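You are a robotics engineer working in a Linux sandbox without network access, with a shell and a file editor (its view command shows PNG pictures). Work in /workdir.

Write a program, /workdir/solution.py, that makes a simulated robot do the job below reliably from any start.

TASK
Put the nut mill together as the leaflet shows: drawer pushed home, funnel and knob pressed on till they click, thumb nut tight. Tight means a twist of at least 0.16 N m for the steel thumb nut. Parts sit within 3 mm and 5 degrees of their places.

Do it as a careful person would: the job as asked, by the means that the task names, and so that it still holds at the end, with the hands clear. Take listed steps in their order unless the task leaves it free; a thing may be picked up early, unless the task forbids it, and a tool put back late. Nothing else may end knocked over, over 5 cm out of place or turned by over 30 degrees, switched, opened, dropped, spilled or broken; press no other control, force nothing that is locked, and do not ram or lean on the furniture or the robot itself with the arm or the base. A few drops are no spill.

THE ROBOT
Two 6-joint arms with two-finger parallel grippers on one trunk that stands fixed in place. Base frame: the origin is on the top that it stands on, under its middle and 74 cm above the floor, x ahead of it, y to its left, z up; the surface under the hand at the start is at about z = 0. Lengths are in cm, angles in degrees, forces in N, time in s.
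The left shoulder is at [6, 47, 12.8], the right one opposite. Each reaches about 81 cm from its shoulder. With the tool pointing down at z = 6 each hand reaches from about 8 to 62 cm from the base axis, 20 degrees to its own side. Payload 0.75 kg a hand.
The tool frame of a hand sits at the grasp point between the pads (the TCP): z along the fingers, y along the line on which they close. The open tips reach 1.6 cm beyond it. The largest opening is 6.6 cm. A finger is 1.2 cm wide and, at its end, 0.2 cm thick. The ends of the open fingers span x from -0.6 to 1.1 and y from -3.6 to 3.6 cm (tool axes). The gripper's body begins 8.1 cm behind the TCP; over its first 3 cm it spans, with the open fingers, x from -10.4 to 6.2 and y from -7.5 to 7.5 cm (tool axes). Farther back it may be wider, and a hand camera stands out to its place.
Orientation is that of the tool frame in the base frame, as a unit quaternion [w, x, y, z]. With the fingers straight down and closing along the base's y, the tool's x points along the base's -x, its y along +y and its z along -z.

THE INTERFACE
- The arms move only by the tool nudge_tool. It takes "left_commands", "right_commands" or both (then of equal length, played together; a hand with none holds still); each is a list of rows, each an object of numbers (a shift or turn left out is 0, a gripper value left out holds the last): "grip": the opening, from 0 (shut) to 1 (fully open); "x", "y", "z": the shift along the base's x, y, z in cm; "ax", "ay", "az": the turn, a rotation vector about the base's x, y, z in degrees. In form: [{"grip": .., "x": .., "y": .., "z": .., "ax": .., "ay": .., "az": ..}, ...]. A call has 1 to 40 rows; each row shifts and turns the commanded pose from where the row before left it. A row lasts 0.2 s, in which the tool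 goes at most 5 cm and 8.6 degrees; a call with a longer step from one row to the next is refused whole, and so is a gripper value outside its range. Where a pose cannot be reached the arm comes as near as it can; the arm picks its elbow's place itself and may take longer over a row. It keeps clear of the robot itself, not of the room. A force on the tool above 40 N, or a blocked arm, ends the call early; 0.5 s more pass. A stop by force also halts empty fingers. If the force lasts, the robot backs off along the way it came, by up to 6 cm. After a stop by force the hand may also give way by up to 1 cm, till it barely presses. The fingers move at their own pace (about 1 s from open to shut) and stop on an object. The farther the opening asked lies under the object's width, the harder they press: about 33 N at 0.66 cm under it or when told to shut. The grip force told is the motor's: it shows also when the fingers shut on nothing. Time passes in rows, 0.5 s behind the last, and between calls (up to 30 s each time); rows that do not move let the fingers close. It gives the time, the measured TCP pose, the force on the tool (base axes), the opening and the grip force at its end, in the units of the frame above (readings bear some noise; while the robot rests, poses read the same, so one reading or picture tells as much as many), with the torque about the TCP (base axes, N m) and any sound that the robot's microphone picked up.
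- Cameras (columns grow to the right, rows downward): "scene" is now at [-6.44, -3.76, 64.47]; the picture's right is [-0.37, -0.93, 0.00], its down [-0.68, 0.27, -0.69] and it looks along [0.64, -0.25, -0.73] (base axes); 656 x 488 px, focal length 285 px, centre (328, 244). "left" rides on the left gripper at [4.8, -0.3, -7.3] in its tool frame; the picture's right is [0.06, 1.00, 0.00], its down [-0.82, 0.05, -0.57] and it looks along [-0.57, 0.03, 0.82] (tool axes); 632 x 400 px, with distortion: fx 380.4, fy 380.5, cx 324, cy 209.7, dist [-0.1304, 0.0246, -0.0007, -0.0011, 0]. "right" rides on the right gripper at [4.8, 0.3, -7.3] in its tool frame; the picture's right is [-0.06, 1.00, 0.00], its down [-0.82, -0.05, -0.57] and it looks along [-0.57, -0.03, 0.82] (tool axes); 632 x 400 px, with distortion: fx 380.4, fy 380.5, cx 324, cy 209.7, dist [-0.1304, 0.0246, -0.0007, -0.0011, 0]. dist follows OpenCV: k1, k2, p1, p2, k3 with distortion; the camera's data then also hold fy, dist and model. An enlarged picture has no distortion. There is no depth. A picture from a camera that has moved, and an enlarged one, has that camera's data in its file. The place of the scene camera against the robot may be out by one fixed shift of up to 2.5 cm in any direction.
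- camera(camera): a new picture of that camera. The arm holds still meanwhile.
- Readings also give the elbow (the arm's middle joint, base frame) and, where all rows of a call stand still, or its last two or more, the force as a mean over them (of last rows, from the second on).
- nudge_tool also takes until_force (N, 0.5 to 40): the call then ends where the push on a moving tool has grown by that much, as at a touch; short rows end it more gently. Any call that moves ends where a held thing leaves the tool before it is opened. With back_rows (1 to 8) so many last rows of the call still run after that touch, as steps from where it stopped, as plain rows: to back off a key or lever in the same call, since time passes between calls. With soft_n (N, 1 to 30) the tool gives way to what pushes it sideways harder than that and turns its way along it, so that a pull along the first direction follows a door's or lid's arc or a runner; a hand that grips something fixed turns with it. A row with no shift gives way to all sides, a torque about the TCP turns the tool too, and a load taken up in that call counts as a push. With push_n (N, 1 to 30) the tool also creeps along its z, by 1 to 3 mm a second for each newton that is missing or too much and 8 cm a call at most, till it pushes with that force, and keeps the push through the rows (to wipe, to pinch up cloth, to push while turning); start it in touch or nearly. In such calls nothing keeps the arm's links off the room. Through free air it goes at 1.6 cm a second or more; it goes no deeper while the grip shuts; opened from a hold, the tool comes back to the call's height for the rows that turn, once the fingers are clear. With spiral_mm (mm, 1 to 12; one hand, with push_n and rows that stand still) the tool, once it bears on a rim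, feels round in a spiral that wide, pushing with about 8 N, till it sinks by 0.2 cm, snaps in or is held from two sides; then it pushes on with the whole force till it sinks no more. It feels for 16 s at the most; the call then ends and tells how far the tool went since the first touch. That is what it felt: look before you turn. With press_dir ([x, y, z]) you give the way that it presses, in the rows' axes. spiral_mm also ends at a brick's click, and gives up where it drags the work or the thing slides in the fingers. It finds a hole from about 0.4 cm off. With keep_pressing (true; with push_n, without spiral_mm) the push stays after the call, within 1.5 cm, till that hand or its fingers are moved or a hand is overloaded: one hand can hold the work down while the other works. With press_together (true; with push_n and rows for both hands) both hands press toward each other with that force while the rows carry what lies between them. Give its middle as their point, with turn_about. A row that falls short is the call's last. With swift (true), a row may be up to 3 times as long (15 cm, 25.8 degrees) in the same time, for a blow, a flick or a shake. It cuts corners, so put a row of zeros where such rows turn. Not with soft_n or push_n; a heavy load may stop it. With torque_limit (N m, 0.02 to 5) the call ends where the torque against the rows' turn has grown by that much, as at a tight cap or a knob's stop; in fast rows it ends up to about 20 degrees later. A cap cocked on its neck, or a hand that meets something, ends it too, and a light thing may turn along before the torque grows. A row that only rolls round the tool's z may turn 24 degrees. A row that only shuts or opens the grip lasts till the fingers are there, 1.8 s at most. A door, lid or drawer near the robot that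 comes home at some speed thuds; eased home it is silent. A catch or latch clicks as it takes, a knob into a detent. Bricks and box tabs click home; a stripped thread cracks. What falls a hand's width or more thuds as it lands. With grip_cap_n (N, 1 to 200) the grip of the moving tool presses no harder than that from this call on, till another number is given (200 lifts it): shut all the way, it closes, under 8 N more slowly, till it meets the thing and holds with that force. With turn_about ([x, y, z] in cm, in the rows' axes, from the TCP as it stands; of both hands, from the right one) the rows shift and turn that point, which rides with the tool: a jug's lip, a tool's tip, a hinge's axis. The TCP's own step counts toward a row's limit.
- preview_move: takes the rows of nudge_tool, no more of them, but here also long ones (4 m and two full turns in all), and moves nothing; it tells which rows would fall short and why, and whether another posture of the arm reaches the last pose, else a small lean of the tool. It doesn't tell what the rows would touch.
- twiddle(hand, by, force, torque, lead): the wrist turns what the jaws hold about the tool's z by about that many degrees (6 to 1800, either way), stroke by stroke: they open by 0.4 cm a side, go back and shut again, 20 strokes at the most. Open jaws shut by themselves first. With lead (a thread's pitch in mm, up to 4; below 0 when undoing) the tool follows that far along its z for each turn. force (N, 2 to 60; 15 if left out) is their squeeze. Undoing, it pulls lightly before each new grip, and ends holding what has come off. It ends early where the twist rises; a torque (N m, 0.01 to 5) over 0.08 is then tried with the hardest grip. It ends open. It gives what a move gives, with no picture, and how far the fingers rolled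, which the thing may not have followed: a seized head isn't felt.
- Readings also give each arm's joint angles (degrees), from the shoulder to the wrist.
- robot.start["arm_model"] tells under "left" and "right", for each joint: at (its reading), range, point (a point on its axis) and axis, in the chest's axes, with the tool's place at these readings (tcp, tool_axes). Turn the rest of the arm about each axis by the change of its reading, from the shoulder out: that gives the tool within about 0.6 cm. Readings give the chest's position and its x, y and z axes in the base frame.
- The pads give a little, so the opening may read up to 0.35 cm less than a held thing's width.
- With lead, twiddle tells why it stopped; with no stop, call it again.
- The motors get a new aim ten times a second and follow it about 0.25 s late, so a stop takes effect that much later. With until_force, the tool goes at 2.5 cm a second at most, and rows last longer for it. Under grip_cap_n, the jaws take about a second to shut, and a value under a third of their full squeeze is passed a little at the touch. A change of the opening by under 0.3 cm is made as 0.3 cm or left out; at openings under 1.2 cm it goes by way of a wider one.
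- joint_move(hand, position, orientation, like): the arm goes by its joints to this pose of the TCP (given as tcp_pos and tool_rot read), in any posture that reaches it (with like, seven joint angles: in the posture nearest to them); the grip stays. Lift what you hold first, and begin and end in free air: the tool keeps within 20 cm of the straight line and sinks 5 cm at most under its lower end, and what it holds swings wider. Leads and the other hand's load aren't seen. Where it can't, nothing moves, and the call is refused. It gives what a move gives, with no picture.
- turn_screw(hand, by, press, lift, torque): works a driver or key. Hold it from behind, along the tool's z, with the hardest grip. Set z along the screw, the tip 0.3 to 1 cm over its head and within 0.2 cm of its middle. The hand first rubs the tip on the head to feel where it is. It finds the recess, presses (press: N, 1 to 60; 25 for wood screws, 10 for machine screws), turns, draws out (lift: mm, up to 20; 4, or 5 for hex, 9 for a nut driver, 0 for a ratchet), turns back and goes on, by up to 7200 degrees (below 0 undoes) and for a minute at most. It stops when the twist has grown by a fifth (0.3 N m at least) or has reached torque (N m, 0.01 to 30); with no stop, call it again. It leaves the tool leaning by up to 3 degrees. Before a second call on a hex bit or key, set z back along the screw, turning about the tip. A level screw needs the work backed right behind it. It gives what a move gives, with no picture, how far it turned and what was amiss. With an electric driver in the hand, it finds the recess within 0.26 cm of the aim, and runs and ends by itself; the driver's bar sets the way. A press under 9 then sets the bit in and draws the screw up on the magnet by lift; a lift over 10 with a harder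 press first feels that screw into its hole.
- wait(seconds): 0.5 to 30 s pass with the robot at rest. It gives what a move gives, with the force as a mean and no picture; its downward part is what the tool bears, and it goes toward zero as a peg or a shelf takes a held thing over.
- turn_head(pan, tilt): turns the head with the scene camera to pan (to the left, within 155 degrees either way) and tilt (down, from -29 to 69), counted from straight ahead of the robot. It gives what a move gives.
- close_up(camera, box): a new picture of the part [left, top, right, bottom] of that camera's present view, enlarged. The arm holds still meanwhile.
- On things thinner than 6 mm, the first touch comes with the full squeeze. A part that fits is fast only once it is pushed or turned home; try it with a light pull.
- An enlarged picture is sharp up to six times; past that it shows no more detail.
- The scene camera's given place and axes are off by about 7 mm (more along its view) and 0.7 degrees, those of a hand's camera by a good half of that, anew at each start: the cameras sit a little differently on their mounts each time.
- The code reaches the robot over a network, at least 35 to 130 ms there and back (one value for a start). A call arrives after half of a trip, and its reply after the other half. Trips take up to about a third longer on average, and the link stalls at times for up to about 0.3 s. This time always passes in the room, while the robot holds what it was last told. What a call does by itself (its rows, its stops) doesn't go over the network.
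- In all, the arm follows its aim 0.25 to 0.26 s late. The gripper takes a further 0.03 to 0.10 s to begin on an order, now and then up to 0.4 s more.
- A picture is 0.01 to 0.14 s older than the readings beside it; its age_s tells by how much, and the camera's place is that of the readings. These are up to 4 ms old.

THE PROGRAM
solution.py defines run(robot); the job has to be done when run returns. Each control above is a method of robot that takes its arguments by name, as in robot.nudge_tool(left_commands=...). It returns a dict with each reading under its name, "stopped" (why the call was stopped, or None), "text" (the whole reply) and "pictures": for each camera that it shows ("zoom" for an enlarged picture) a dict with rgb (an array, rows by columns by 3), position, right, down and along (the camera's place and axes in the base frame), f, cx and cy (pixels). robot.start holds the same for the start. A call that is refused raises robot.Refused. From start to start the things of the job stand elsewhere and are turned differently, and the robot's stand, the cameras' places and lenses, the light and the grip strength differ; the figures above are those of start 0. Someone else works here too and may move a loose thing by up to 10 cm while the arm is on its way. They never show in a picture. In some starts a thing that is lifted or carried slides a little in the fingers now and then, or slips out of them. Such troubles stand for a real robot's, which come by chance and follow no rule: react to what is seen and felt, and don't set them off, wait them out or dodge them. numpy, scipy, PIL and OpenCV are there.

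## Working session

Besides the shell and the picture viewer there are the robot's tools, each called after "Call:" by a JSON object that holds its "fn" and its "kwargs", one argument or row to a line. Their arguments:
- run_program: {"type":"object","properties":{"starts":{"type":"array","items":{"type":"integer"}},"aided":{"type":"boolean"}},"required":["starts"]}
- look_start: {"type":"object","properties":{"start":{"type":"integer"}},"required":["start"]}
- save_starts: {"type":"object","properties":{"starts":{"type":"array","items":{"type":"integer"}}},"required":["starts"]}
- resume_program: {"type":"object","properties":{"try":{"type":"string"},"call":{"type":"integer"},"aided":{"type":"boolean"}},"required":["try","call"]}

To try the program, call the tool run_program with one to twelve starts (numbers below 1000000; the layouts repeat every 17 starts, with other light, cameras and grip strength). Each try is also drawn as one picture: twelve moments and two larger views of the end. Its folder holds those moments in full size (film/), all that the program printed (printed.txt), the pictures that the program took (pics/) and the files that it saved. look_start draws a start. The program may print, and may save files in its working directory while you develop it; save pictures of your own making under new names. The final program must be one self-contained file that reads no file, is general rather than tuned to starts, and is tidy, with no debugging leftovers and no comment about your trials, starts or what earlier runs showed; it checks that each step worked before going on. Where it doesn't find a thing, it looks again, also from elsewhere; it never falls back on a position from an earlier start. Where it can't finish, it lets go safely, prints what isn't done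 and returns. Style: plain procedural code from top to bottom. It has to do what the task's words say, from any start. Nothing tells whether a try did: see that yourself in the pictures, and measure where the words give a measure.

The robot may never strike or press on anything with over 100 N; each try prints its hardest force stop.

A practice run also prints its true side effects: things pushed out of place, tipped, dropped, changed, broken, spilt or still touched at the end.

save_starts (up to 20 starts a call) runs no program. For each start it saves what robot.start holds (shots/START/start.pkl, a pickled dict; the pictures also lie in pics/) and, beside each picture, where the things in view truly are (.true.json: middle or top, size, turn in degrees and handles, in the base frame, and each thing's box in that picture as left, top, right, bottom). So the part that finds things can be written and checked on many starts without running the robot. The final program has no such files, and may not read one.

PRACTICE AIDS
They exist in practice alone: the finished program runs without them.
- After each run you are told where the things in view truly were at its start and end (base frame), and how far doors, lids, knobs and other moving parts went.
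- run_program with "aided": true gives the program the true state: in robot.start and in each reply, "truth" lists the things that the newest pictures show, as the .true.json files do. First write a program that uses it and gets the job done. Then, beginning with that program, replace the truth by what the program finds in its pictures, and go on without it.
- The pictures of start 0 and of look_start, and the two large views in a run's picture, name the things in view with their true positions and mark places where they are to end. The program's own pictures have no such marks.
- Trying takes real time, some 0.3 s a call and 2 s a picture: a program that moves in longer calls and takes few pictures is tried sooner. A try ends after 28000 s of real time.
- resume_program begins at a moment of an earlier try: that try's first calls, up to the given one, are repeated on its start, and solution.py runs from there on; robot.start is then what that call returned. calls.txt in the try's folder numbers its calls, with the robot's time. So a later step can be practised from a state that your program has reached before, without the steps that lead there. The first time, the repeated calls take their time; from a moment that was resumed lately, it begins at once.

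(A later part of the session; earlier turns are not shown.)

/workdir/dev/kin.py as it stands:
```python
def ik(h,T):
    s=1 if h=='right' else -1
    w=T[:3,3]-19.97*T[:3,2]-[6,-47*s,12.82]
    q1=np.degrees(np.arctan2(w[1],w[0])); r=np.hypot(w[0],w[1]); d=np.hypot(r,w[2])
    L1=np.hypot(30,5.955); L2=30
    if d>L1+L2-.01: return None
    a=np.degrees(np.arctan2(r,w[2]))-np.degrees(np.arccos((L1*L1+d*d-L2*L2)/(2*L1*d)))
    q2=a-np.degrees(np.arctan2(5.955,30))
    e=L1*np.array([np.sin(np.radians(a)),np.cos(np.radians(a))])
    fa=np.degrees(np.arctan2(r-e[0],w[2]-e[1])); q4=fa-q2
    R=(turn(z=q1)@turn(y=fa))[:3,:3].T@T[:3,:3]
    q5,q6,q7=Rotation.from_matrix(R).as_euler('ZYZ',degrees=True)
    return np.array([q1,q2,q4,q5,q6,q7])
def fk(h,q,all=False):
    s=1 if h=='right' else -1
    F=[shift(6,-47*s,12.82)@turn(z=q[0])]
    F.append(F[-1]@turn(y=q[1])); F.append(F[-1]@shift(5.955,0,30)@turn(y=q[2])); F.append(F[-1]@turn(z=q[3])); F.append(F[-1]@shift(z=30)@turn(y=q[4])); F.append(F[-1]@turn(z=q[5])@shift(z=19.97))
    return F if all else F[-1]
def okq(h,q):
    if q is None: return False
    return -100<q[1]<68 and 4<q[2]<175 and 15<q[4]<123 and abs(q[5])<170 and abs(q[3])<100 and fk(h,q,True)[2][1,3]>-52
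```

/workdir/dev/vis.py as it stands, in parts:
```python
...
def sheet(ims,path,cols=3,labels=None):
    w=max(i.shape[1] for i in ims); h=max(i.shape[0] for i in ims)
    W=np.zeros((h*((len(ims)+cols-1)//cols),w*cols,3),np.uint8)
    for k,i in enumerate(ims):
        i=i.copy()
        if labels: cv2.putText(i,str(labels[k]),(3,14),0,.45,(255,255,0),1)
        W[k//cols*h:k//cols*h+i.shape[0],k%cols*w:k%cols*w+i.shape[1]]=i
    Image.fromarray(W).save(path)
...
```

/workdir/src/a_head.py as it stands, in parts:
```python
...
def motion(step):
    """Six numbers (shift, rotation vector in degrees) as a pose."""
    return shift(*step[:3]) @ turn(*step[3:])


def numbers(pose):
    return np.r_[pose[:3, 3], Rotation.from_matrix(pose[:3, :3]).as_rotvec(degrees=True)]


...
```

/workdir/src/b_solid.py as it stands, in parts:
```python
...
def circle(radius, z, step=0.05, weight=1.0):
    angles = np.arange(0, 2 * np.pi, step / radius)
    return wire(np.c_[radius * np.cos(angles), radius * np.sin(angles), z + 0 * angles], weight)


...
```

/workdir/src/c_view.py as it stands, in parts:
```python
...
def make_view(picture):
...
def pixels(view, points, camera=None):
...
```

Call:
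{"fn": "run_program", "kwargs": {
  "starts": [0,4,13],
  "aided": true
}}

```text
start 0: the program ran to its end; ended at 65 s after 82 calls; force stops 0; side effects: none; picture: runs/008_start0/film.png
truly, at the start (base frame, cm): red mill body middle [33.6, -17.5, 9.2], turned -94.0 degrees; wooden mill drawer middle [28.9, 3.1, 2.3], turned -100.0 degrees; toothed ring middle [47.5, 10.5, 1.5], turned -2.0 degrees; brass bush middle [32.3, 13.6, 0.5], turned -131.0 degrees; grinding cone middle [37.2, 14.9, 4.3], turned -84.0 degrees; iron crank middle [25.3, -36.6, 1.1], turned -56.0 degrees; black washer middle [43.5, -4.6, 0.4], turned -29.0 degrees; cream feed funnel middle [40.2, -34.2, 3.2], turned 100.0 degrees; wooden crank knob middle [39.2, -48.7, 1.6], turned 163.0 degrees; steel thumb nut middle [19.1, -26.2, 0.8], turned -89.0 degrees; green hopper lid middle [29.5, 23.0, 1.6], turned 90.0 degrees; leaflet middle [61.5, -15.9, 13.3], turned -89.0 degrees; hopper middle [44.5, 33.0, 3.9], turned 90.0 degrees; green portion slide middle [29.5, 35.3, 1.6], turned 0.0 degrees; steel spout middle [38.7, 42.7, 2.0], turned 90.0 degrees; long sleeve middle [46.0, 46.5, 5.6], turned 90.0 degrees
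truly, at the end (base frame, cm): red mill body middle [33.6, -17.5, 9.2], turned -94.0 degrees; wooden mill drawer middle [28.9, 3.1, 2.3], turned -100.0 degrees; toothed ring middle [47.5, 10.5, 1.5], turned -2.0 degrees; brass bush middle [32.3, 13.6, 0.5], turned -131.0 degrees; grinding cone middle [37.2, 14.9, 4.3], turned -84.0 degrees; iron crank middle [25.3, -36.6, 1.1], turned -56.0 degrees; black washer middle [43.5, -4.6, 0.4], turned -29.0 degrees; cream feed funnel middle [40.2, -34.2, 3.2], turned 100.0 degrees; wooden crank knob middle [39.2, -48.7, 1.6], turned 163.0 degrees; steel thumb nut middle [19.1, -26.2, 0.8], turned -89.0 degrees; green portion slide middle [29.5, 35.3, 1.6], turned 0.0 degrees; steel spout middle [38.7, 42.7, 2.0], turned 90.0 degrees; leaflet middle [61.5, -15.9, 13.3], turned -89.0 degrees; long sleeve middle [46.0, 46.5, 5.6], turned 90.0 degrees; hopper middle [44.5, 33.0, 3.9], turned 90.0 degrees; filler base middle [27.5, 55.5, 8.7], turned -90.0 degrees
time: 64.8
left_tcp_pos: [29.91, 40.05, 30.55]
left_tool_rot: [-0.001, -0.002, 1.0, -0.007]
left_wrist_force: [0.5, -0.6, -0.7]
left_mean force: [0.65, 0.04, -0.15]
left_moment: [0.01, -0.02, 0.0]
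left_gripper_width: 6.6
left_grip_force: 0.1
left_joint angles: [15.6, -19.1, 0.0, 94.8, 0.8, 104.2, 15.9]
left_elbow: [1.91, 48.1, 43.1]
right_tcp_pos: [37.44, -17.51, 27.67]
right_tool_rot: [0.02, -0.254, 0.967, 0.004]
right_wrist_force: [1.3, 1.4, -2.8]
right_mean force: [1.26, 1.67, -2.99]
right_moment: [-0.05, 0.19, 0.0]
right_gripper_width: 6.6
right_grip_force: 0.0
right_joint angles: [43.5, 14.4, 0.0, 61.7, -0.6, 101.8, 13.8]
right_elbow: [15.59, -37.9, 40.38]
right joints allow a turn about the tool's z of: [160.0, -180.0]
chest position: [0.0, -0.0, 12.82]
chest axes: [[1.0, 0.0, 0.0], [0.0, 1.0, 0.0], [0.0, 0.0, 1.0]]
head pan, tilt: [-21.5, 46.6]
[37.44, -17.51, 27.67] [0.02, -0.254, 0.967, 0.004] [43.5, 14.4, 0.0, 61.7, -0.6, 101.8, 13.8]

start 4: the program ran to its end; ended at 69 s after 82 calls; force stops 0; side effects: none; picture: runs/008_start4/film.png
truly, at the start (base frame, cm): red mill body middle [33.5, -16.0, 9.2], turned -88.0 degrees; wooden mill drawer middle [29.6, -0.5, 2.3], turned -90.0 degrees; toothed ring middle [44.5, -0.1, 1.5], turned 130.0 degrees; brass bush middle [33.0, 8.3, 0.5], turned -160.0 degrees; grinding cone middle [43.5, 13.2, 4.3], turned -122.0 degrees; iron crank middle [37.4, -48.8, 1.1], turned 1.0 degrees; black washer middle [46.2, -29.2, 0.4], turned 152.0 degrees; cream feed funnel middle [34.6, -37.3, 3.2], turned 106.0 degrees; wooden crank knob middle [13.3, -32.3, 1.6], turned -89.0 degrees; steel thumb nut middle [18.2, -27.5, 0.8], turned 20.0 degrees; green hopper lid middle [29.5, 23.0, 1.6], turned 90.0 degrees; leaflet middle [61.2, -19.4, 13.3], turned -90.0 degrees; hopper middle [44.5, 33.0, 3.9], turned 90.0 degrees; green portion slide middle [29.5, 35.3, 1.6], turned 0.0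 degrees
truly, at the end (base frame, cm): red mill body middle [33.5, -16.0, 9.2], turned -88.0 degrees; wooden mill drawer middle [29.6, -0.5, 2.3], turned -90.0 degrees; toothed ring middle [44.5, -0.1, 1.5], turned 130.0 degrees; brass bush middle [33.0, 8.3, 0.5], turned -160.0 degrees; grinding cone middle [43.5, 13.2, 4.3], turned -122.0 degrees; iron crank middle [37.4, -48.8, 1.1], turned 1.0 degrees; black washer middle [46.2, -29.2, 0.4], turned 152.0 degrees; cream feed funnel middle [34.6, -37.3, 3.2], turned 106.0 degrees; wooden crank knob middle [13.3, -32.3, 1.6], turned -89.0 degrees; steel thumb nut middle [18.2, -27.5, 0.8], turned 20.0 degrees; green portion slide middle [29.5, 35.3, 1.6], turned 0.0 degrees; steel spout middle [38.7, 42.7, 2.0], turned 90.0 degrees; long sleeve middle [46.0, 46.5, 5.6], turned 90.0 degrees; leaflet middle [61.2, -19.4, 13.3], turned -90.0 degrees; hopper middle [44.5, 33.0, 3.9], turned 90.0 degrees; filler base middle [27.5, 55.5, 8.7], turned -90.0 degrees
time: 69.2
left_tcp_pos: [30.0, 40.06, 30.73]
left_tool_rot: [-0.001, 0.002, 1.0, -0.008]
left_wrist_force: [-0.2, 0.0, 0.1]
left_mean force: [0.54, -0.2, 0.11]
left_moment: [0.0, 0.03, 0.04]
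left_gripper_width: 6.61
left_grip_force: 0.0
left_joint angles: [15.4, -18.9, 0.0, 94.2, 1.0, 104.6, 15.4]
left_elbow: [2.09, 48.1, 43.1]
right_tcp_pos: [37.38, -17.59, 27.85]
right_tool_rot: [0.022, -0.255, 0.967, 0.005]
right_wrist_force: [1.5, 1.2, -2.3]
right_mean force: [1.74, 1.84, -2.46]
right_moment: [-0.02, 0.1, -0.05]
right_gripper_width: 6.61
right_grip_force: 0.0
right_joint angles: [43.5, 14.0, 0.0, 61.8, -0.7, 101.7, 13.7]
right_elbow: [15.47, -38.01, 40.49]
right joints allow a turn about the tool's z of: [160.0, -180.0]
chest position: [-0.0, 0.0, 12.8]
chest axes: [[1.0, 0.0, 0.0], [0.0, 1.0, 0.0], [0.0, 0.0, 1.0]]
head pan, tilt: [-16.0, 48.8]
[37.38, -17.59, 27.85] [0.022, -0.255, 0.967, 0.005] [43.5, 14.0, 0.0, 61.8, -0.7, 101.7, 13.7]

start 13: the program ran to its end; ended at 66 s after 82 calls; force stops 0; side effects: none; picture: runs/008_start13/film.png
truly, at the start (base frame, cm): red mill body middle [32.1, -17.0, 9.2], turned -90.0 degrees; wooden mill drawer middle [31.1, -1.7, 2.3], turned -84.0 degrees; toothed ring middle [44.0, -3.7, 1.5], turned -84.0 degrees; brass bush middle [18.6, 3.1, 0.5], turned -56.0 degrees; grinding cone middle [25.5, 9.2, 4.3], turned -131.0 degrees; iron crank middle [26.0, -36.7, 1.1], turned 138.0 degrees; black washer middle [13.3, -10.0, 0.4], turned -127.0 degrees; cream feed funnel middle [42.1, -35.1, 3.2], turned 2.0 degrees; wooden crank knob middle [7.0, -20.0, 1.6], turned 151.0 degrees; steel thumb nut middle [47.3, -21.8, 0.8], turned 125.0 degrees; green hopper lid middle [29.5, 23.0, 1.6], turned 90.0 degrees; leaflet middle [61.8, -18.7, 13.3], turned -91.0 degrees; hopper middle [44.5, 33.0, 3.9], turned 90.0 degrees; green portion slide middle [29.5, 35.3, 1.6], turned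 0.0 degrees
truly, at the end (base frame, cm): red mill body middle [32.1, -17.0, 9.2], turned -90.0 degrees; wooden mill drawer middle [31.1, -1.7, 2.3], turned -84.0 degrees; toothed ring middle [44.0, -3.7, 1.5], turned -84.0 degrees; brass bush middle [18.6, 3.1, 0.5], turned -56.0 degrees; grinding cone middle [25.5, 9.2, 4.3], turned -131.0 degrees; iron crank middle [26.0, -36.7, 1.1], turned 138.0 degrees; black washer middle [13.3, -10.0, 0.4], turned -127.0 degrees; cream feed funnel middle [42.1, -35.1, 3.2], turned 2.0 degrees; wooden crank knob middle [7.0, -20.0, 1.6], turned 151.0 degrees; steel thumb nut middle [47.3, -21.8, 0.8], turned 125.0 degrees; green portion slide middle [29.5, 35.3, 1.6], turned 0.0 degrees; steel spout middle [38.7, 42.7, 2.0], turned 90.0 degrees; long sleeve middle [46.0, 46.5, 5.6], turned 90.0 degrees; leaflet middle [61.8, -18.7, 13.3], turned -91.0 degrees; hopper middle [44.5, 33.0, 3.9], turned 90.0 degrees; filler base middle [27.5, 55.5, 8.7], turned -90.0 degrees
time: 66.2
left_tcp_pos: [29.88, 40.3, 30.45]
left_tool_rot: [-0.002, -0.001, 1.0, -0.007]
left_wrist_force: [0.1, -0.7, -0.8]
left_mean force: [0.5, -0.16, 0.13]
left_moment: [0.03, -0.04, 0.05]
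left_gripper_width: 6.6
left_grip_force: 0.1
left_joint angles: [15.0, -19.3, 0.0, 95.1, 0.8, 104.2, 15.3]
left_elbow: [1.89, 48.09, 43.11]
right_tcp_pos: [37.42, -17.59, 27.62]
right_tool_rot: [0.022, -0.256, 0.966, 0.002]
right_wrist_force: [0.4, 0.2, -2.0]
right_mean force: [-0.15, 0.07, -3.43]
right_moment: [-0.05, 0.19, 0.0]
right_gripper_width: 6.6
right_grip_force: 0.0
right_joint angles: [43.6, 14.2, 0.0, 62.0, -1.0, 101.6, 13.6]
right_elbow: [15.5, -37.9, 40.4]
right joints allow a turn about the tool's z of: [160.0, -180.0]
chest position: [-0.0, 0.01, 12.79]
chest axes: [[1.0, 0.0, 0.0], [0.0, 1.0, 0.0], [0.0, 0.0, 1.0]]
head pan, tilt: [-29.2, 59.4]
[37.42, -17.59, 27.62] [0.022, -0.256, 0.966, 0.002] [43.6, 14.2, 0.0, 62.0, -1.0, 101.6, 13.6]
```

```bash
cd /workdir && cat > dev/plot.py <<'E'
import numpy as np, cv2
def plot(series,size=(420,260),title=''):
    im=np.full((size[1],size[0],3),255,np.uint8)
    P=np.vstack([np.c_[x,y] for x,y in series]); lo,hi=P.min(0),P.max(0)+1e-9
    cols=[(255,0,0),(0,150,0),(0,0,255),(200,0,200),(0,150,150),(0,0,0)]
    for k,(x,y) in enumerate(series):
        p=(np.c_[x,y]-lo)/(hi-lo); p=np.c_[10+p[:,0]*(size[0]-20),size[1]-10-p[:,1]*(size[1]-30)].astype(np.int32)
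        cv2.polylines(im,[p],False,cols[k%6],1,cv2.LINE_AA)
        for q in p: cv2.circle(im,tuple(int(a) for a in q),1,cols[k%6],-1)
    cv2.putText(im,'%s x %.2f..%.2f y %.2f..%.2f'%(title,lo[0],hi[0],lo[1],hi[1]),(3,12),0,.4,(0,0,0),1); cv2.rectangle(im,(0,0),size,(0,0,0))
    return im
E
python3 - <<'E'
exec(open('/workdir/dev/plot.py').read())
np.set_printoptions(precision=2,suppress=True,linewidth=200)
ims=[]
for j in range(6):
    S=[]
    for s in (0,4,13):
        o=np.load('/workdir/runs/008_start%d/out.npy'%s); S.append((np.arange(len(o)),o[:,7+j]-o[0,1+j]))
    S.append((np.arange(len(o)),o[:,1+j]-o[0,1+j]))
    ims.append(plot(S,(700,330),'j%d'%j))
cv2.imwrite('/workdir/pics/a.png',np.vstack([np.hstack(ims[i:i+2]) for i in (0,2,4)]))
E
```

```text
(no output)
```

View /workdir/pics/a.png

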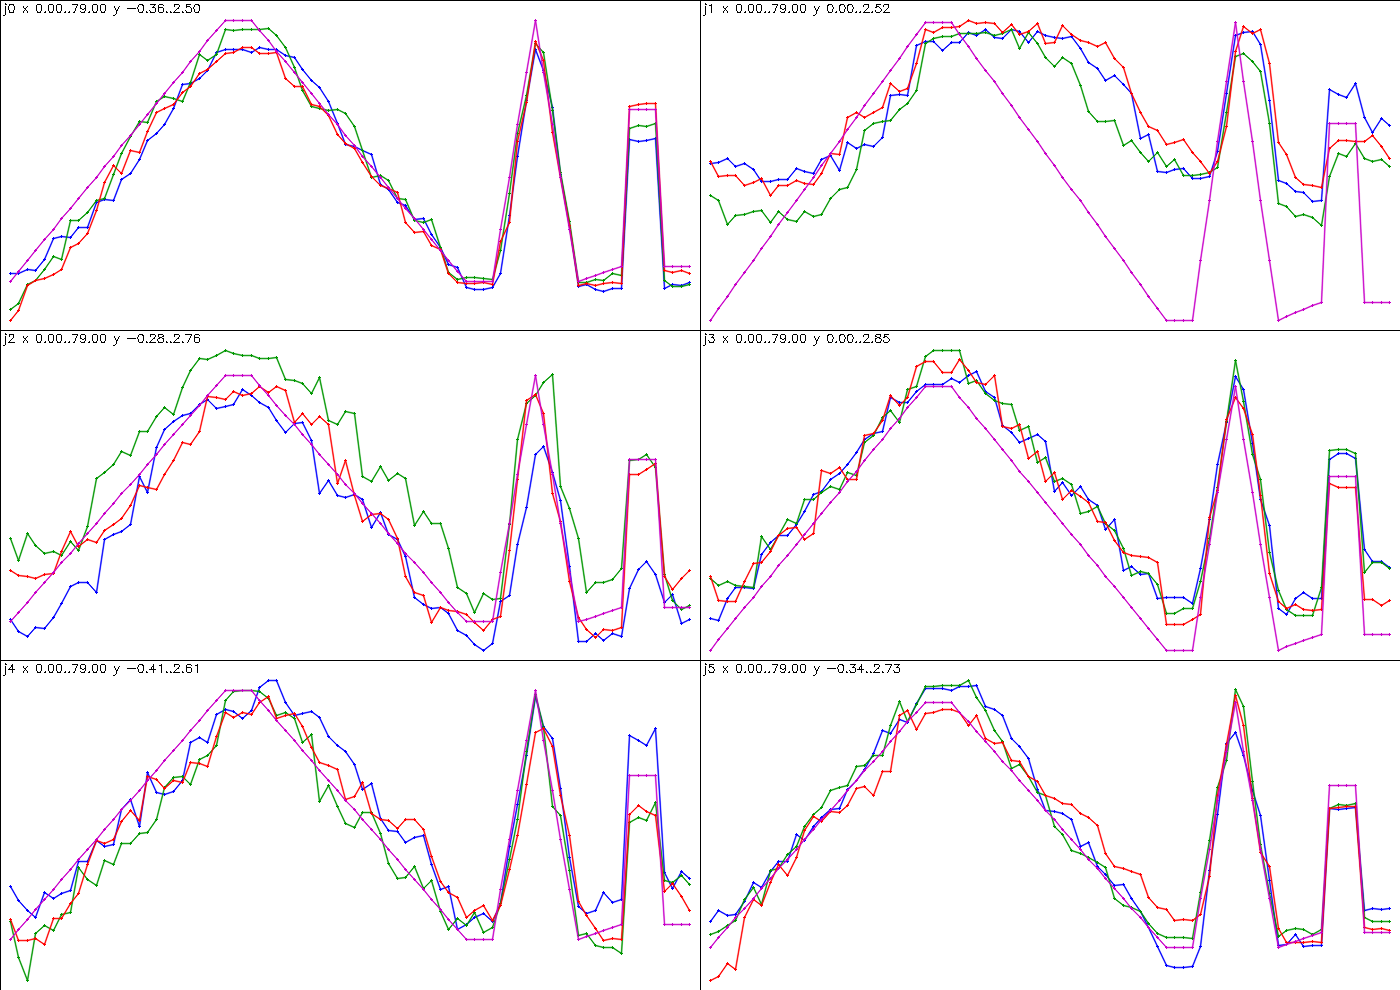

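```bash
cd /workdir && python3 - <<'E'
exec(open('src/a_head.py').read()); exec(open('dev/kin.py').read())
np.set_printoptions(precision=2,suppress=True,linewidth=200)
o=np.load('/workdir/runs/008_start0/out.npy')
for r in o[:62]:
    print('%.1f'%r[0],(r[1]-o[0,1]).round(2),r[7:13]-r[1:7],fk('right',r[7:13])[:3,3],fk('right',r[7:13])[:3,3]-fk('right',r[1:7])[:3,3],r[13:])
E
```

```text
4.8 0.0 [0.08 1.32 0.02 0.3  0.53 0.26] [ 37.47 -17.62  27.91] [ 0.01  0.23 -1.02] [ 0.4 -0.9 -3.2]
5.6 0.1 [-0.02  1.23 -0.2   0.18  0.29  0.27] [ 37.53 -17.57  27.97] [ 0.17  0.22 -0.82] [4.  3.2 0.4]
6.3 0.2 [-0.08  1.16 -0.34  0.29  0.09  0.12] [ 37.5  -17.46  27.97] [ 0.23  0.27 -0.69] [7.4 6.7 2.8]
7.1 0.3 [-0.19  0.99 -0.35  0.29 -0.08  0.03] [ 37.47 -17.45  27.98] [ 0.3   0.22 -0.55] [ 3.6  2.7 -0.7]
7.8 0.4 [-0.18  0.92 -0.47  0.2   0.07  0.07] [ 37.36 -17.44  27.96] [ 0.28  0.17 -0.44] [3.8 2.3 1.3]
8.6 0.5 [-0.09  0.77 -0.46  0.09 -0.09  0.16] [ 37.25 -17.35  27.94] [ 0.27  0.21 -0.33] [6.2 5.9 5. ]
9.4 0.6 [-0.17  0.57 -0.42  0.31 -0.14  0.01] [ 37.11 -17.31  27.94] [ 0.22  0.19 -0.2 ] [5.4 5.3 4.4]
10.2 0.7 [-0.27  0.46 -0.34  0.32 -0.21  0.07] [ 37.05 -17.32  27.85] [ 0.26  0.12 -0.17] [5.6 5.6 5.2]
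10.9 0.8 [-0.28  0.38 -0.4   0.28 -0.02  0.08] [ 36.91 -17.33  27.81] [ 0.22  0.05 -0.08] [-0.2 -0.4 -0.8]
11.7 0.9 [-0.38  0.28 -0.5   0.18 -0.12 -0.02] [ 36.91 -17.33  27.81] [ 0.32 -0.    0.05] [-0.3 -0.7 -0.4]
12.4 1.0 [-0.24  0.28 -0.7   0.19 -0.01  0.15] [ 36.74 -17.19  27.79] [0.24 0.08 0.16] [3.  1.6 4.9]
13.2 1.1 [-0.31  0.15 -0.26  0.22 -0.16 -0.01] [ 36.62 -17.22  27.53] [ 0.22 -0.    0.03] [4.8 4.2 6.5]
13.9 1.2 [-0.42  0.03 -0.32  0.28 -0.25  0.03] [ 36.57 -17.2   27.52] [ 0.27 -0.04  0.14] [2.3 2.1 2.6]
14.7 1.3 [-0.32  0.05 -0.38  0.2   0.01  0.02] [ 36.39 -17.16  27.41] [ 0.19 -0.05  0.16] [-3.5 -4.7 -1.7]
15.4 1.4 [-0.36 -0.02 -0.41  0.22  0.    0.01] [ 36.3  -17.13  27.35] [ 0.2  -0.08  0.22] [2.8 3.2 4.8]
16.2 1.5 [-0.33 -0.24 -0.02  0.17 -0.36 -0.09] [ 36.18 -17.08  27.19] [ 0.18 -0.08  0.19] [2.  2.1 4.3]
17.0 1.6 [-0.25 -0.11 -0.28  0.16  0.08  0.01] [ 36.   -17.03  27.1 ] [ 0.1  -0.08  0.22] [-2.  -3.5 -0.7]
17.8 1.7 [-0.28 -0.26  0.07  0.18 -0.22  0.01] [ 35.9  -17.    26.91] [ 0.1  -0.1   0.16] [3.4 2.5 5. ]
18.5 1.8 [-0.3  -0.33  0.15  0.2  -0.35  0.01] [ 35.81 -16.95  26.79] [ 0.11 -0.11  0.16] [2.9 2.5 6.2]
19.2 1.9 [-0.25 -0.45  0.14  0.16 -0.41  0.08] [ 35.69 -16.88  26.76] [ 0.09 -0.09  0.26] [2.3 2.3 5. ]
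20.0 2.0 [-0.11 -0.46  0.1   0.08 -0.4   0.21] [ 35.54 -16.78  26.67] [ 0.05 -0.04  0.29] [-0.3 -0.5  2.1]
20.8 2.1 [-0.21 -0.22  0.02  0.29 -0.12  0.08] [ 35.42 -16.74  26.41] [ 0.03 -0.05  0.15] [-1.7 -2.1 -1.2]
21.5 2.2 [-0.26 -0.3   0.01  0.16 -0.17  0.13] [ 35.38 -16.75  26.35] [ 0.09 -0.1   0.22] [2.3 2.7 4.3]
22.2 2.3 [-0.28 -0.41 -0.04  0.06 -0.32 -0.01] [ 35.34 -16.71  26.33] [ 0.15 -0.11  0.32] [2.4 0.9 4.5]
23.0 2.4 [-0.21 -0.09 -0.23  0.06 -0.14  0.09] [ 35.24 -16.58  26.07] [ 0.16 -0.03  0.18] [ 0.7 -0.3  1.7]
23.8 2.5 [-0.28 -0.16 -0.32  0.02 -0.19  0.14] [ 35.2  -16.56  26.04] [ 0.22 -0.06  0.27] [2.4 2.4 4. ]
24.5 2.5 [-0.28 -0.16 -0.29  0.02 -0.21  0.14] [ 35.2  -16.56  26.03] [ 0.22 -0.06  0.26] [1.8 3.  4.4]
25.2 2.5 [-0.28 -0.24 -0.14  0.02 -0.28  0.14] [ 35.18 -16.58  26.01] [ 0.2  -0.08  0.24] [2.  2.4 2.8]
26.0 2.5 [-0.31 -0.17 -0.2   0.08 -0.19  0.12] [ 35.18 -16.58  25.99] [ 0.2  -0.08  0.22] [2.1 2.6 3.6]
26.7 2.4 [-0.16 -0.07 -0.17  0.15  0.13  0.27] [ 35.12 -16.61  26.03] [ 0.04 -0.06  0.14] [-4.8 -5.2 -3.9]
27.5 2.3 [-0.08  0.11 -0.13  0.31  0.31  0.36] [ 35.12 -16.6   26.  ] [-0.07 -0.   -0.01] [-4.6 -4.  -2.4]
28.2 2.2 [ 0.02  0.19 -0.15  0.45  0.4   0.47] [ 35.13 -16.57  26.08] [-0.16  0.08 -0.05] [-8.3 -9.1 -7.2]
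29.0 2.1 [ 0.06  0.34 -0.17  0.36  0.28  0.36] [ 35.29 -16.56  26.1 ] [-0.1   0.13 -0.16] [1.4 1.7 2.3]
29.7 2.0 [0.14 0.37 0.02 0.4  0.25 0.43] [ 35.32 -16.58  26.1 ] [-0.17  0.16 -0.28] [-1.  -0.7 -2. ]
30.5 1.9 [0.12 0.47 0.12 0.23 0.37 0.46] [ 35.44 -16.71  26.1 ] [-0.16  0.08 -0.4 ] [-0.6 -0.7 -1.9]
31.2 1.8 [0.12 0.64 0.04 0.27 0.49 0.33] [ 35.55 -16.74  26.14] [-0.15  0.1  -0.49] [-1.3 -1.5 -1.6]
32.0 1.7 [ 0.16  0.72 -0.4   0.27  0.53  0.35] [ 35.71 -16.69  26.42] [-0.09  0.21 -0.33] [0.2 1.1 0.2]
32.7 1.6 [ 0.13  0.73 -0.16  0.41  0.44  0.33] [ 35.78 -16.74  26.42] [-0.12  0.21 -0.46] [-2.4 -1.9 -5.2]
33.5 1.5 [ 0.01  0.92 -0.22  0.54  0.45  0.11] [ 35.95 -16.78  26.43] [-0.05  0.22 -0.57] [2.9 2.  0.6]
34.2 1.4 [-0.09  0.99 -0.13  0.58  0.49 -0.01] [ 36.08 -16.89  26.46] [-0.02  0.16 -0.67] [-0.9 -0.1 -2.4]
35.1 1.3 [-0.01  1.07 -0.01  0.2   0.46  0.08] [ 36.23 -16.99  26.46] [ 0.03  0.12 -0.79] [ 1.9  1.5 -1.7]
35.8 1.2 [0.05 1.16 0.04 0.39 0.31 0.16] [ 36.3  -16.92  26.49] [ 0.    0.24 -0.89] [ 0.7  2.7 -2.1]
36.6 1.1 [ 0.12  1.28 -0.14  0.37  0.47  0.21] [ 36.38 -16.93  26.62] [-0.02  0.29 -0.88] [-1.3 -1.1 -6.2]
37.3 1.0 [-0.08  1.28  0.11  0.56  0.21  0.03] [ 36.56 -17.02  26.62] [ 0.06  0.25 -1.01] [ 4.7  4.  -0.2]
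38.1 0.9 [-0.02  1.26 -0.01  0.53  0.19  0.17] [ 36.66 -17.03  26.82] [ 0.07  0.3  -0.94] [6.3 5.2 0.4]
38.8 0.8 [-0.05  1.32  0.04  0.57  0.29  0.02] [ 36.74 -17.11  26.88] [ 0.05  0.27 -1.01] [-1.1 -0.3 -5.8]
39.6 0.7 [ 0.03  1.31 -0.04  0.44  0.27  0.04] [ 36.85 -17.14  27.05] [ 0.06  0.3  -0.97] [5.  4.4 0.4]
40.3 0.6 [-0.01  1.46 -0.35  0.64  0.43  0.03] [ 36.96 -17.13  27.23] [ 0.07  0.37 -0.91] [-1.6 -1.1 -6.1]
41.2 0.5 [ 0.1   1.48 -0.32  0.26  0.55  0.14] [ 37.06 -17.25  27.33] [ 0.08  0.31 -0.94] [ 2.5  3.3 -1.2]
41.9 0.4 [ 0.05  1.5  -0.27  0.4   0.35  0.1 ] [ 37.2  -17.26  27.41] [ 0.12  0.35 -0.99] [-0.5  0.3 -4.5]
42.7 0.3 [ 0.03  1.23 -0.16  0.42  0.2   0.06] [ 37.27 -17.35  27.69] [ 0.1   0.32 -0.84] [6.3 6.8 1.8]
43.4 0.2 [-0.03  1.36 -0.12  0.53  0.33  0.  ] [ 37.36 -17.43  27.7 ] [ 0.09  0.3  -0.96] [-0.1  0.2 -3.8]
44.2 0.1 [ 0.04  1.15 -0.19  0.39 -0.01 -0.09] [ 37.51 -17.43  28.03] [ 0.15  0.36 -0.76] [9.2 8.2 5.5]
44.9 0.0 [-0.05  1.24 -0.14  0.5   0.15 -0.18] [ 37.6  -17.54  28.06] [ 0.14  0.31 -0.87] [-1.8 -1.2 -5.7]
45.6 0.0 [-0.07  1.26 -0.23  0.5   0.22 -0.2 ] [ 37.61 -17.55  28.09] [ 0.15  0.3  -0.84] [-1.3 -0.6 -4.9]
46.4 0.0 [-0.07  1.27 -0.28  0.5   0.26 -0.2 ] [ 37.61 -17.55  28.11] [ 0.15  0.3  -0.82] [-0.7  0.1 -5.6]
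47.1 0.0 [-0.06  1.19 -0.22  0.44  0.18 -0.2 ] [ 37.61 -17.56  28.14] [ 0.15  0.29 -0.79] [-1.6  0.  -3.7]
48.0 0.5 [-0.42  0.69 -0.29  0.27 -0.14 -0.49] [ 37.35 -17.51  27.91] [ 0.37  0.05 -0.36] [5.2 5.4 3.4]
48.8 1.0 [-0.37  0.21 -0.74  0.24 -0.06 -0.22] [ 36.8  -17.24  27.86] [0.3  0.03 0.23] [2.8 2.4 3.1]
49.5 1.5 [-0.3  -0.09 -0.71  0.26 -0.14 -0.15] [ 36.23 -16.96  27.43] [0.23 0.04 0.43] [2.  1.  3.9]
50.2 2.0 [-0.27 -0.09 -0.83  0.16 -0.15  0.08] [ 35.76 -16.68  26.87] [0.27 0.06 0.49] [1.2 1.2 3.4]
51.0 2.5 [-0.28 -0.11 -0.8   0.1  -0.06 -0.31] [ 35.24 -16.48  26.25] [0.26 0.02 0.48] [ 1.4 -0.3  2.3]
```

```bash
cd /workdir && python3 - <<'E'
exec(open('dev/vis.py').read())
L=pickle.load(open('runs/006_start4/log.pkl','rb'))['log']
es=[e for e in L if e['cam']=='right' and e['tag'].startswith('fingers')]
ims=[np.clip(255*(e['pic']['rgb']/255.)**.55,0,255).astype(np.uint8) for e in (es[0],es[2],es[3],es[5])]
g=[e for e in L if e['tag']=='grip']
ims+=[np.clip(255*(e['pic']['rgb']/255.)**.55,0,255).astype(np.uint8)[40:440,:632] for e in g]
sheet(ims,'pics/a.png',2)
print([e['r']['right_gripper_width'] for e in es])
E
```

```text
[6.61, 4.61, 3.01, 1.69, 0.59, 0.0, 1.6, 3.01, 6.61]
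```

View /workdir/pics/a.png

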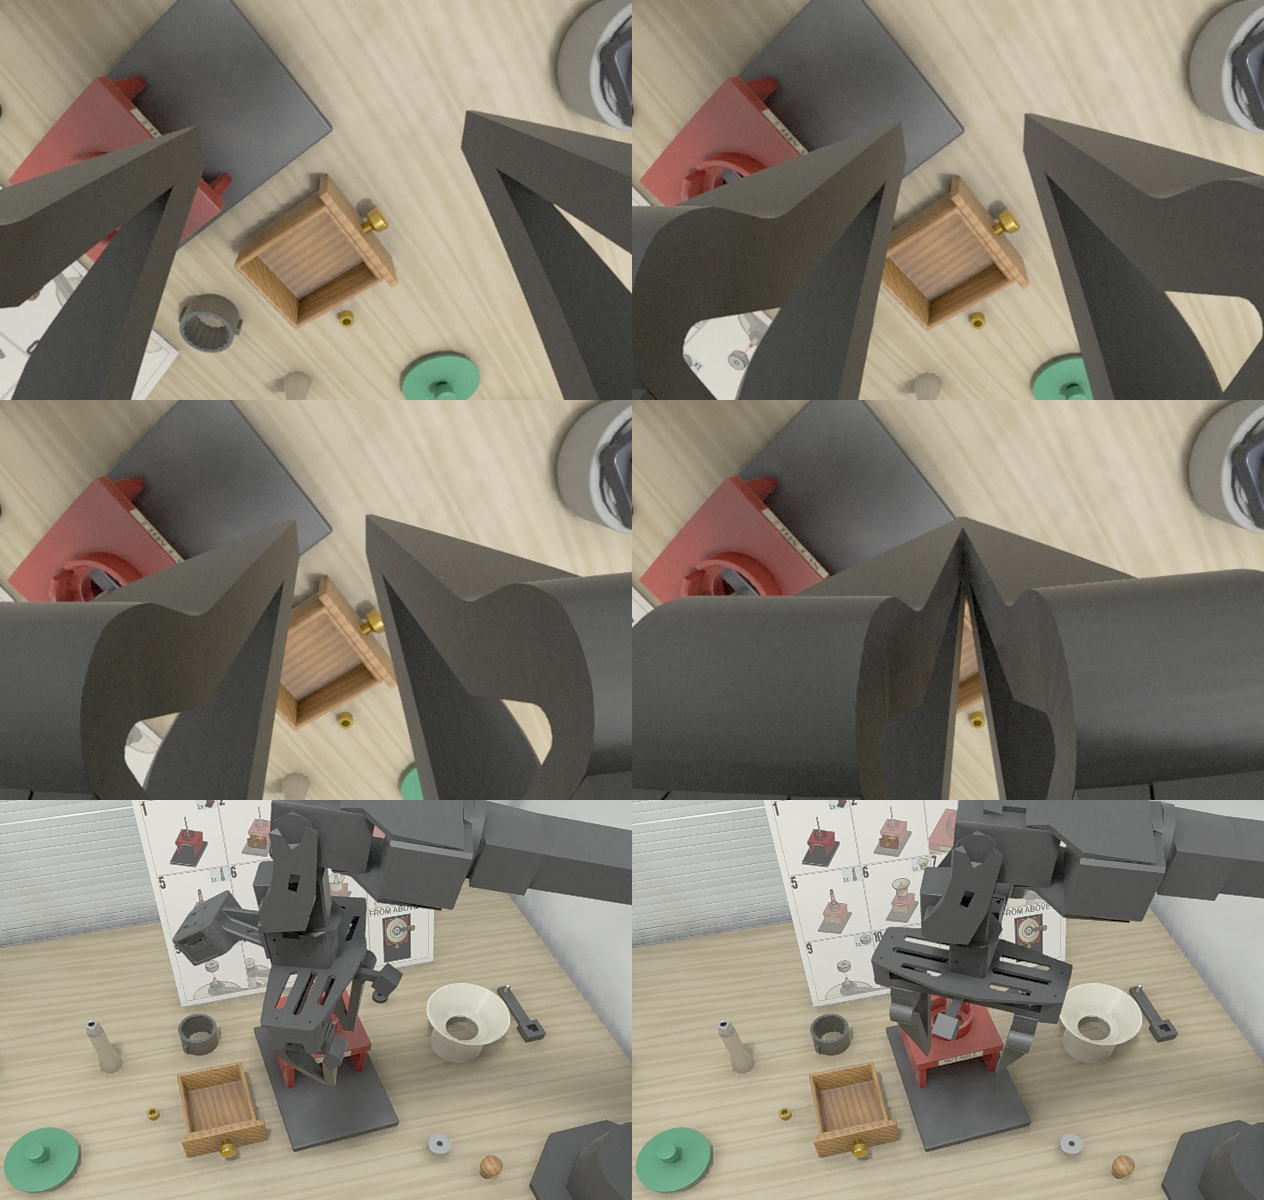

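```bash
cd /workdir && python3 - <<'E'
__name__='x'
exec(open('dev/cal0.py').read())
C=pickle.load(open('dev/cal.pkl','rb')); M,x=C['006_start4','right']
L=pickle.load(open('runs/006_start4/log.pkl','rb'))['log']
es=[e for e in L if e['cam']=='right' and e['tag'].startswith('fingers')]
v=make_view(es[0]['pic']); v.pose=M@motion(x[6:12]); print(numbers(v.pose)); print(es[0]['pic'].keys()); print({k:es[0]['pic'][k] for k in es[0]['pic'] if k!='rgb'})
def tri(obs):
    f=lambda p: np.concatenate([pixels(v,np.array([p[0],s*(p[1]+w/2),p[2]]))-u for w,s,u in obs])
    r=least_squares(f,[2,.5,-3]); print(r.x,r.fun)
tri([(3.01,1,(525,197)),(1.69,1,(470,200)),(0,1,(378,206)),(1.69,-1,(195,214)),(3.01,-1,(138,218))])
tri([(3.01,1,(603,180)),(1.69,1,(520,183)),(0,1,(403,190)),(1.69,-1,(150,202)),(3.01,-1,(80,207))])
tri([(1.69,1,(595,320)),(0,1,(443,320)),(1.69,-1,(80,340)),(0,-1,(224,340))])
z=[e for e in pickle.load(open('runs/005_start0/log.pkl','rb'))['log']][12]; print({k:z['pic'][k] for k in z['pic'] if k!='rgb'}, z['box'])
E
grep -n "" runs/008_start0/calls.txt | head -3; ls runs/006_start4/pics | head -4
```

```text
[  4.235   0.028  -7.376 -26.393 -28.372  90.238]
dict_keys(['position', 'right', 'down', 'along', 'f', 'cx', 'cy', 'fy', 'dist', 'model', 'age_s', 'rgb'])
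{'position': array([ 18.31, -15.26,  32.06]), 'right': array([-0.83 ,  0.558,  0.001]), 'down': array([0.506, 0.752, 0.422]), 'along': array([ 0.235,  0.35 , -0.907]), 'f': 380.4, 'cx': 324.0, 'cy': 209.7, 'fy': 380.5, 'dist': array([-0.13 ,  0.025, -0.001, -0.001,  0.   ]), 'model': 'radial', 'age_s': 0.041}
[ 2.172  0.449 -4.369] [ 8.377  0.831 -1.517  0.941  3.577 -0.909  8.036 -0.423  2.42  -1.462]
[ 2.775  0.515 -5.061] [-3.222  0.658 -1.785  1.166  1.59  -0.671  1.94  -0.027 -5.761 -0.82 ]
[ 2.6    0.572 -6.152] [ 4.13  -3.642  5.185  8.768  4.133 -3.489  5.28  -2.865]
{'position': array([24.86,  9.94, 24.39]), 'right': array([0.855, 0.518, 0.002]), 'down': array([ 0.49 , -0.811,  0.32 ]), 'along': array([ 0.168, -0.273, -0.947]), 'f': 344.8, 'cx': 318.1, 'cy': 199.6, 'age_s': 0.043} [np.float64(17.928658641520883), np.float64(15.384615384615415), np.float64(625.6209663338285), np.float64(400.0)]
1:1 2.8 s nudge_tool
2:2 4.1 s nudge_tool
3:3 4.8 s nudge_tool
000_left.json
000_left.png
000_right.json
000_right.png
```

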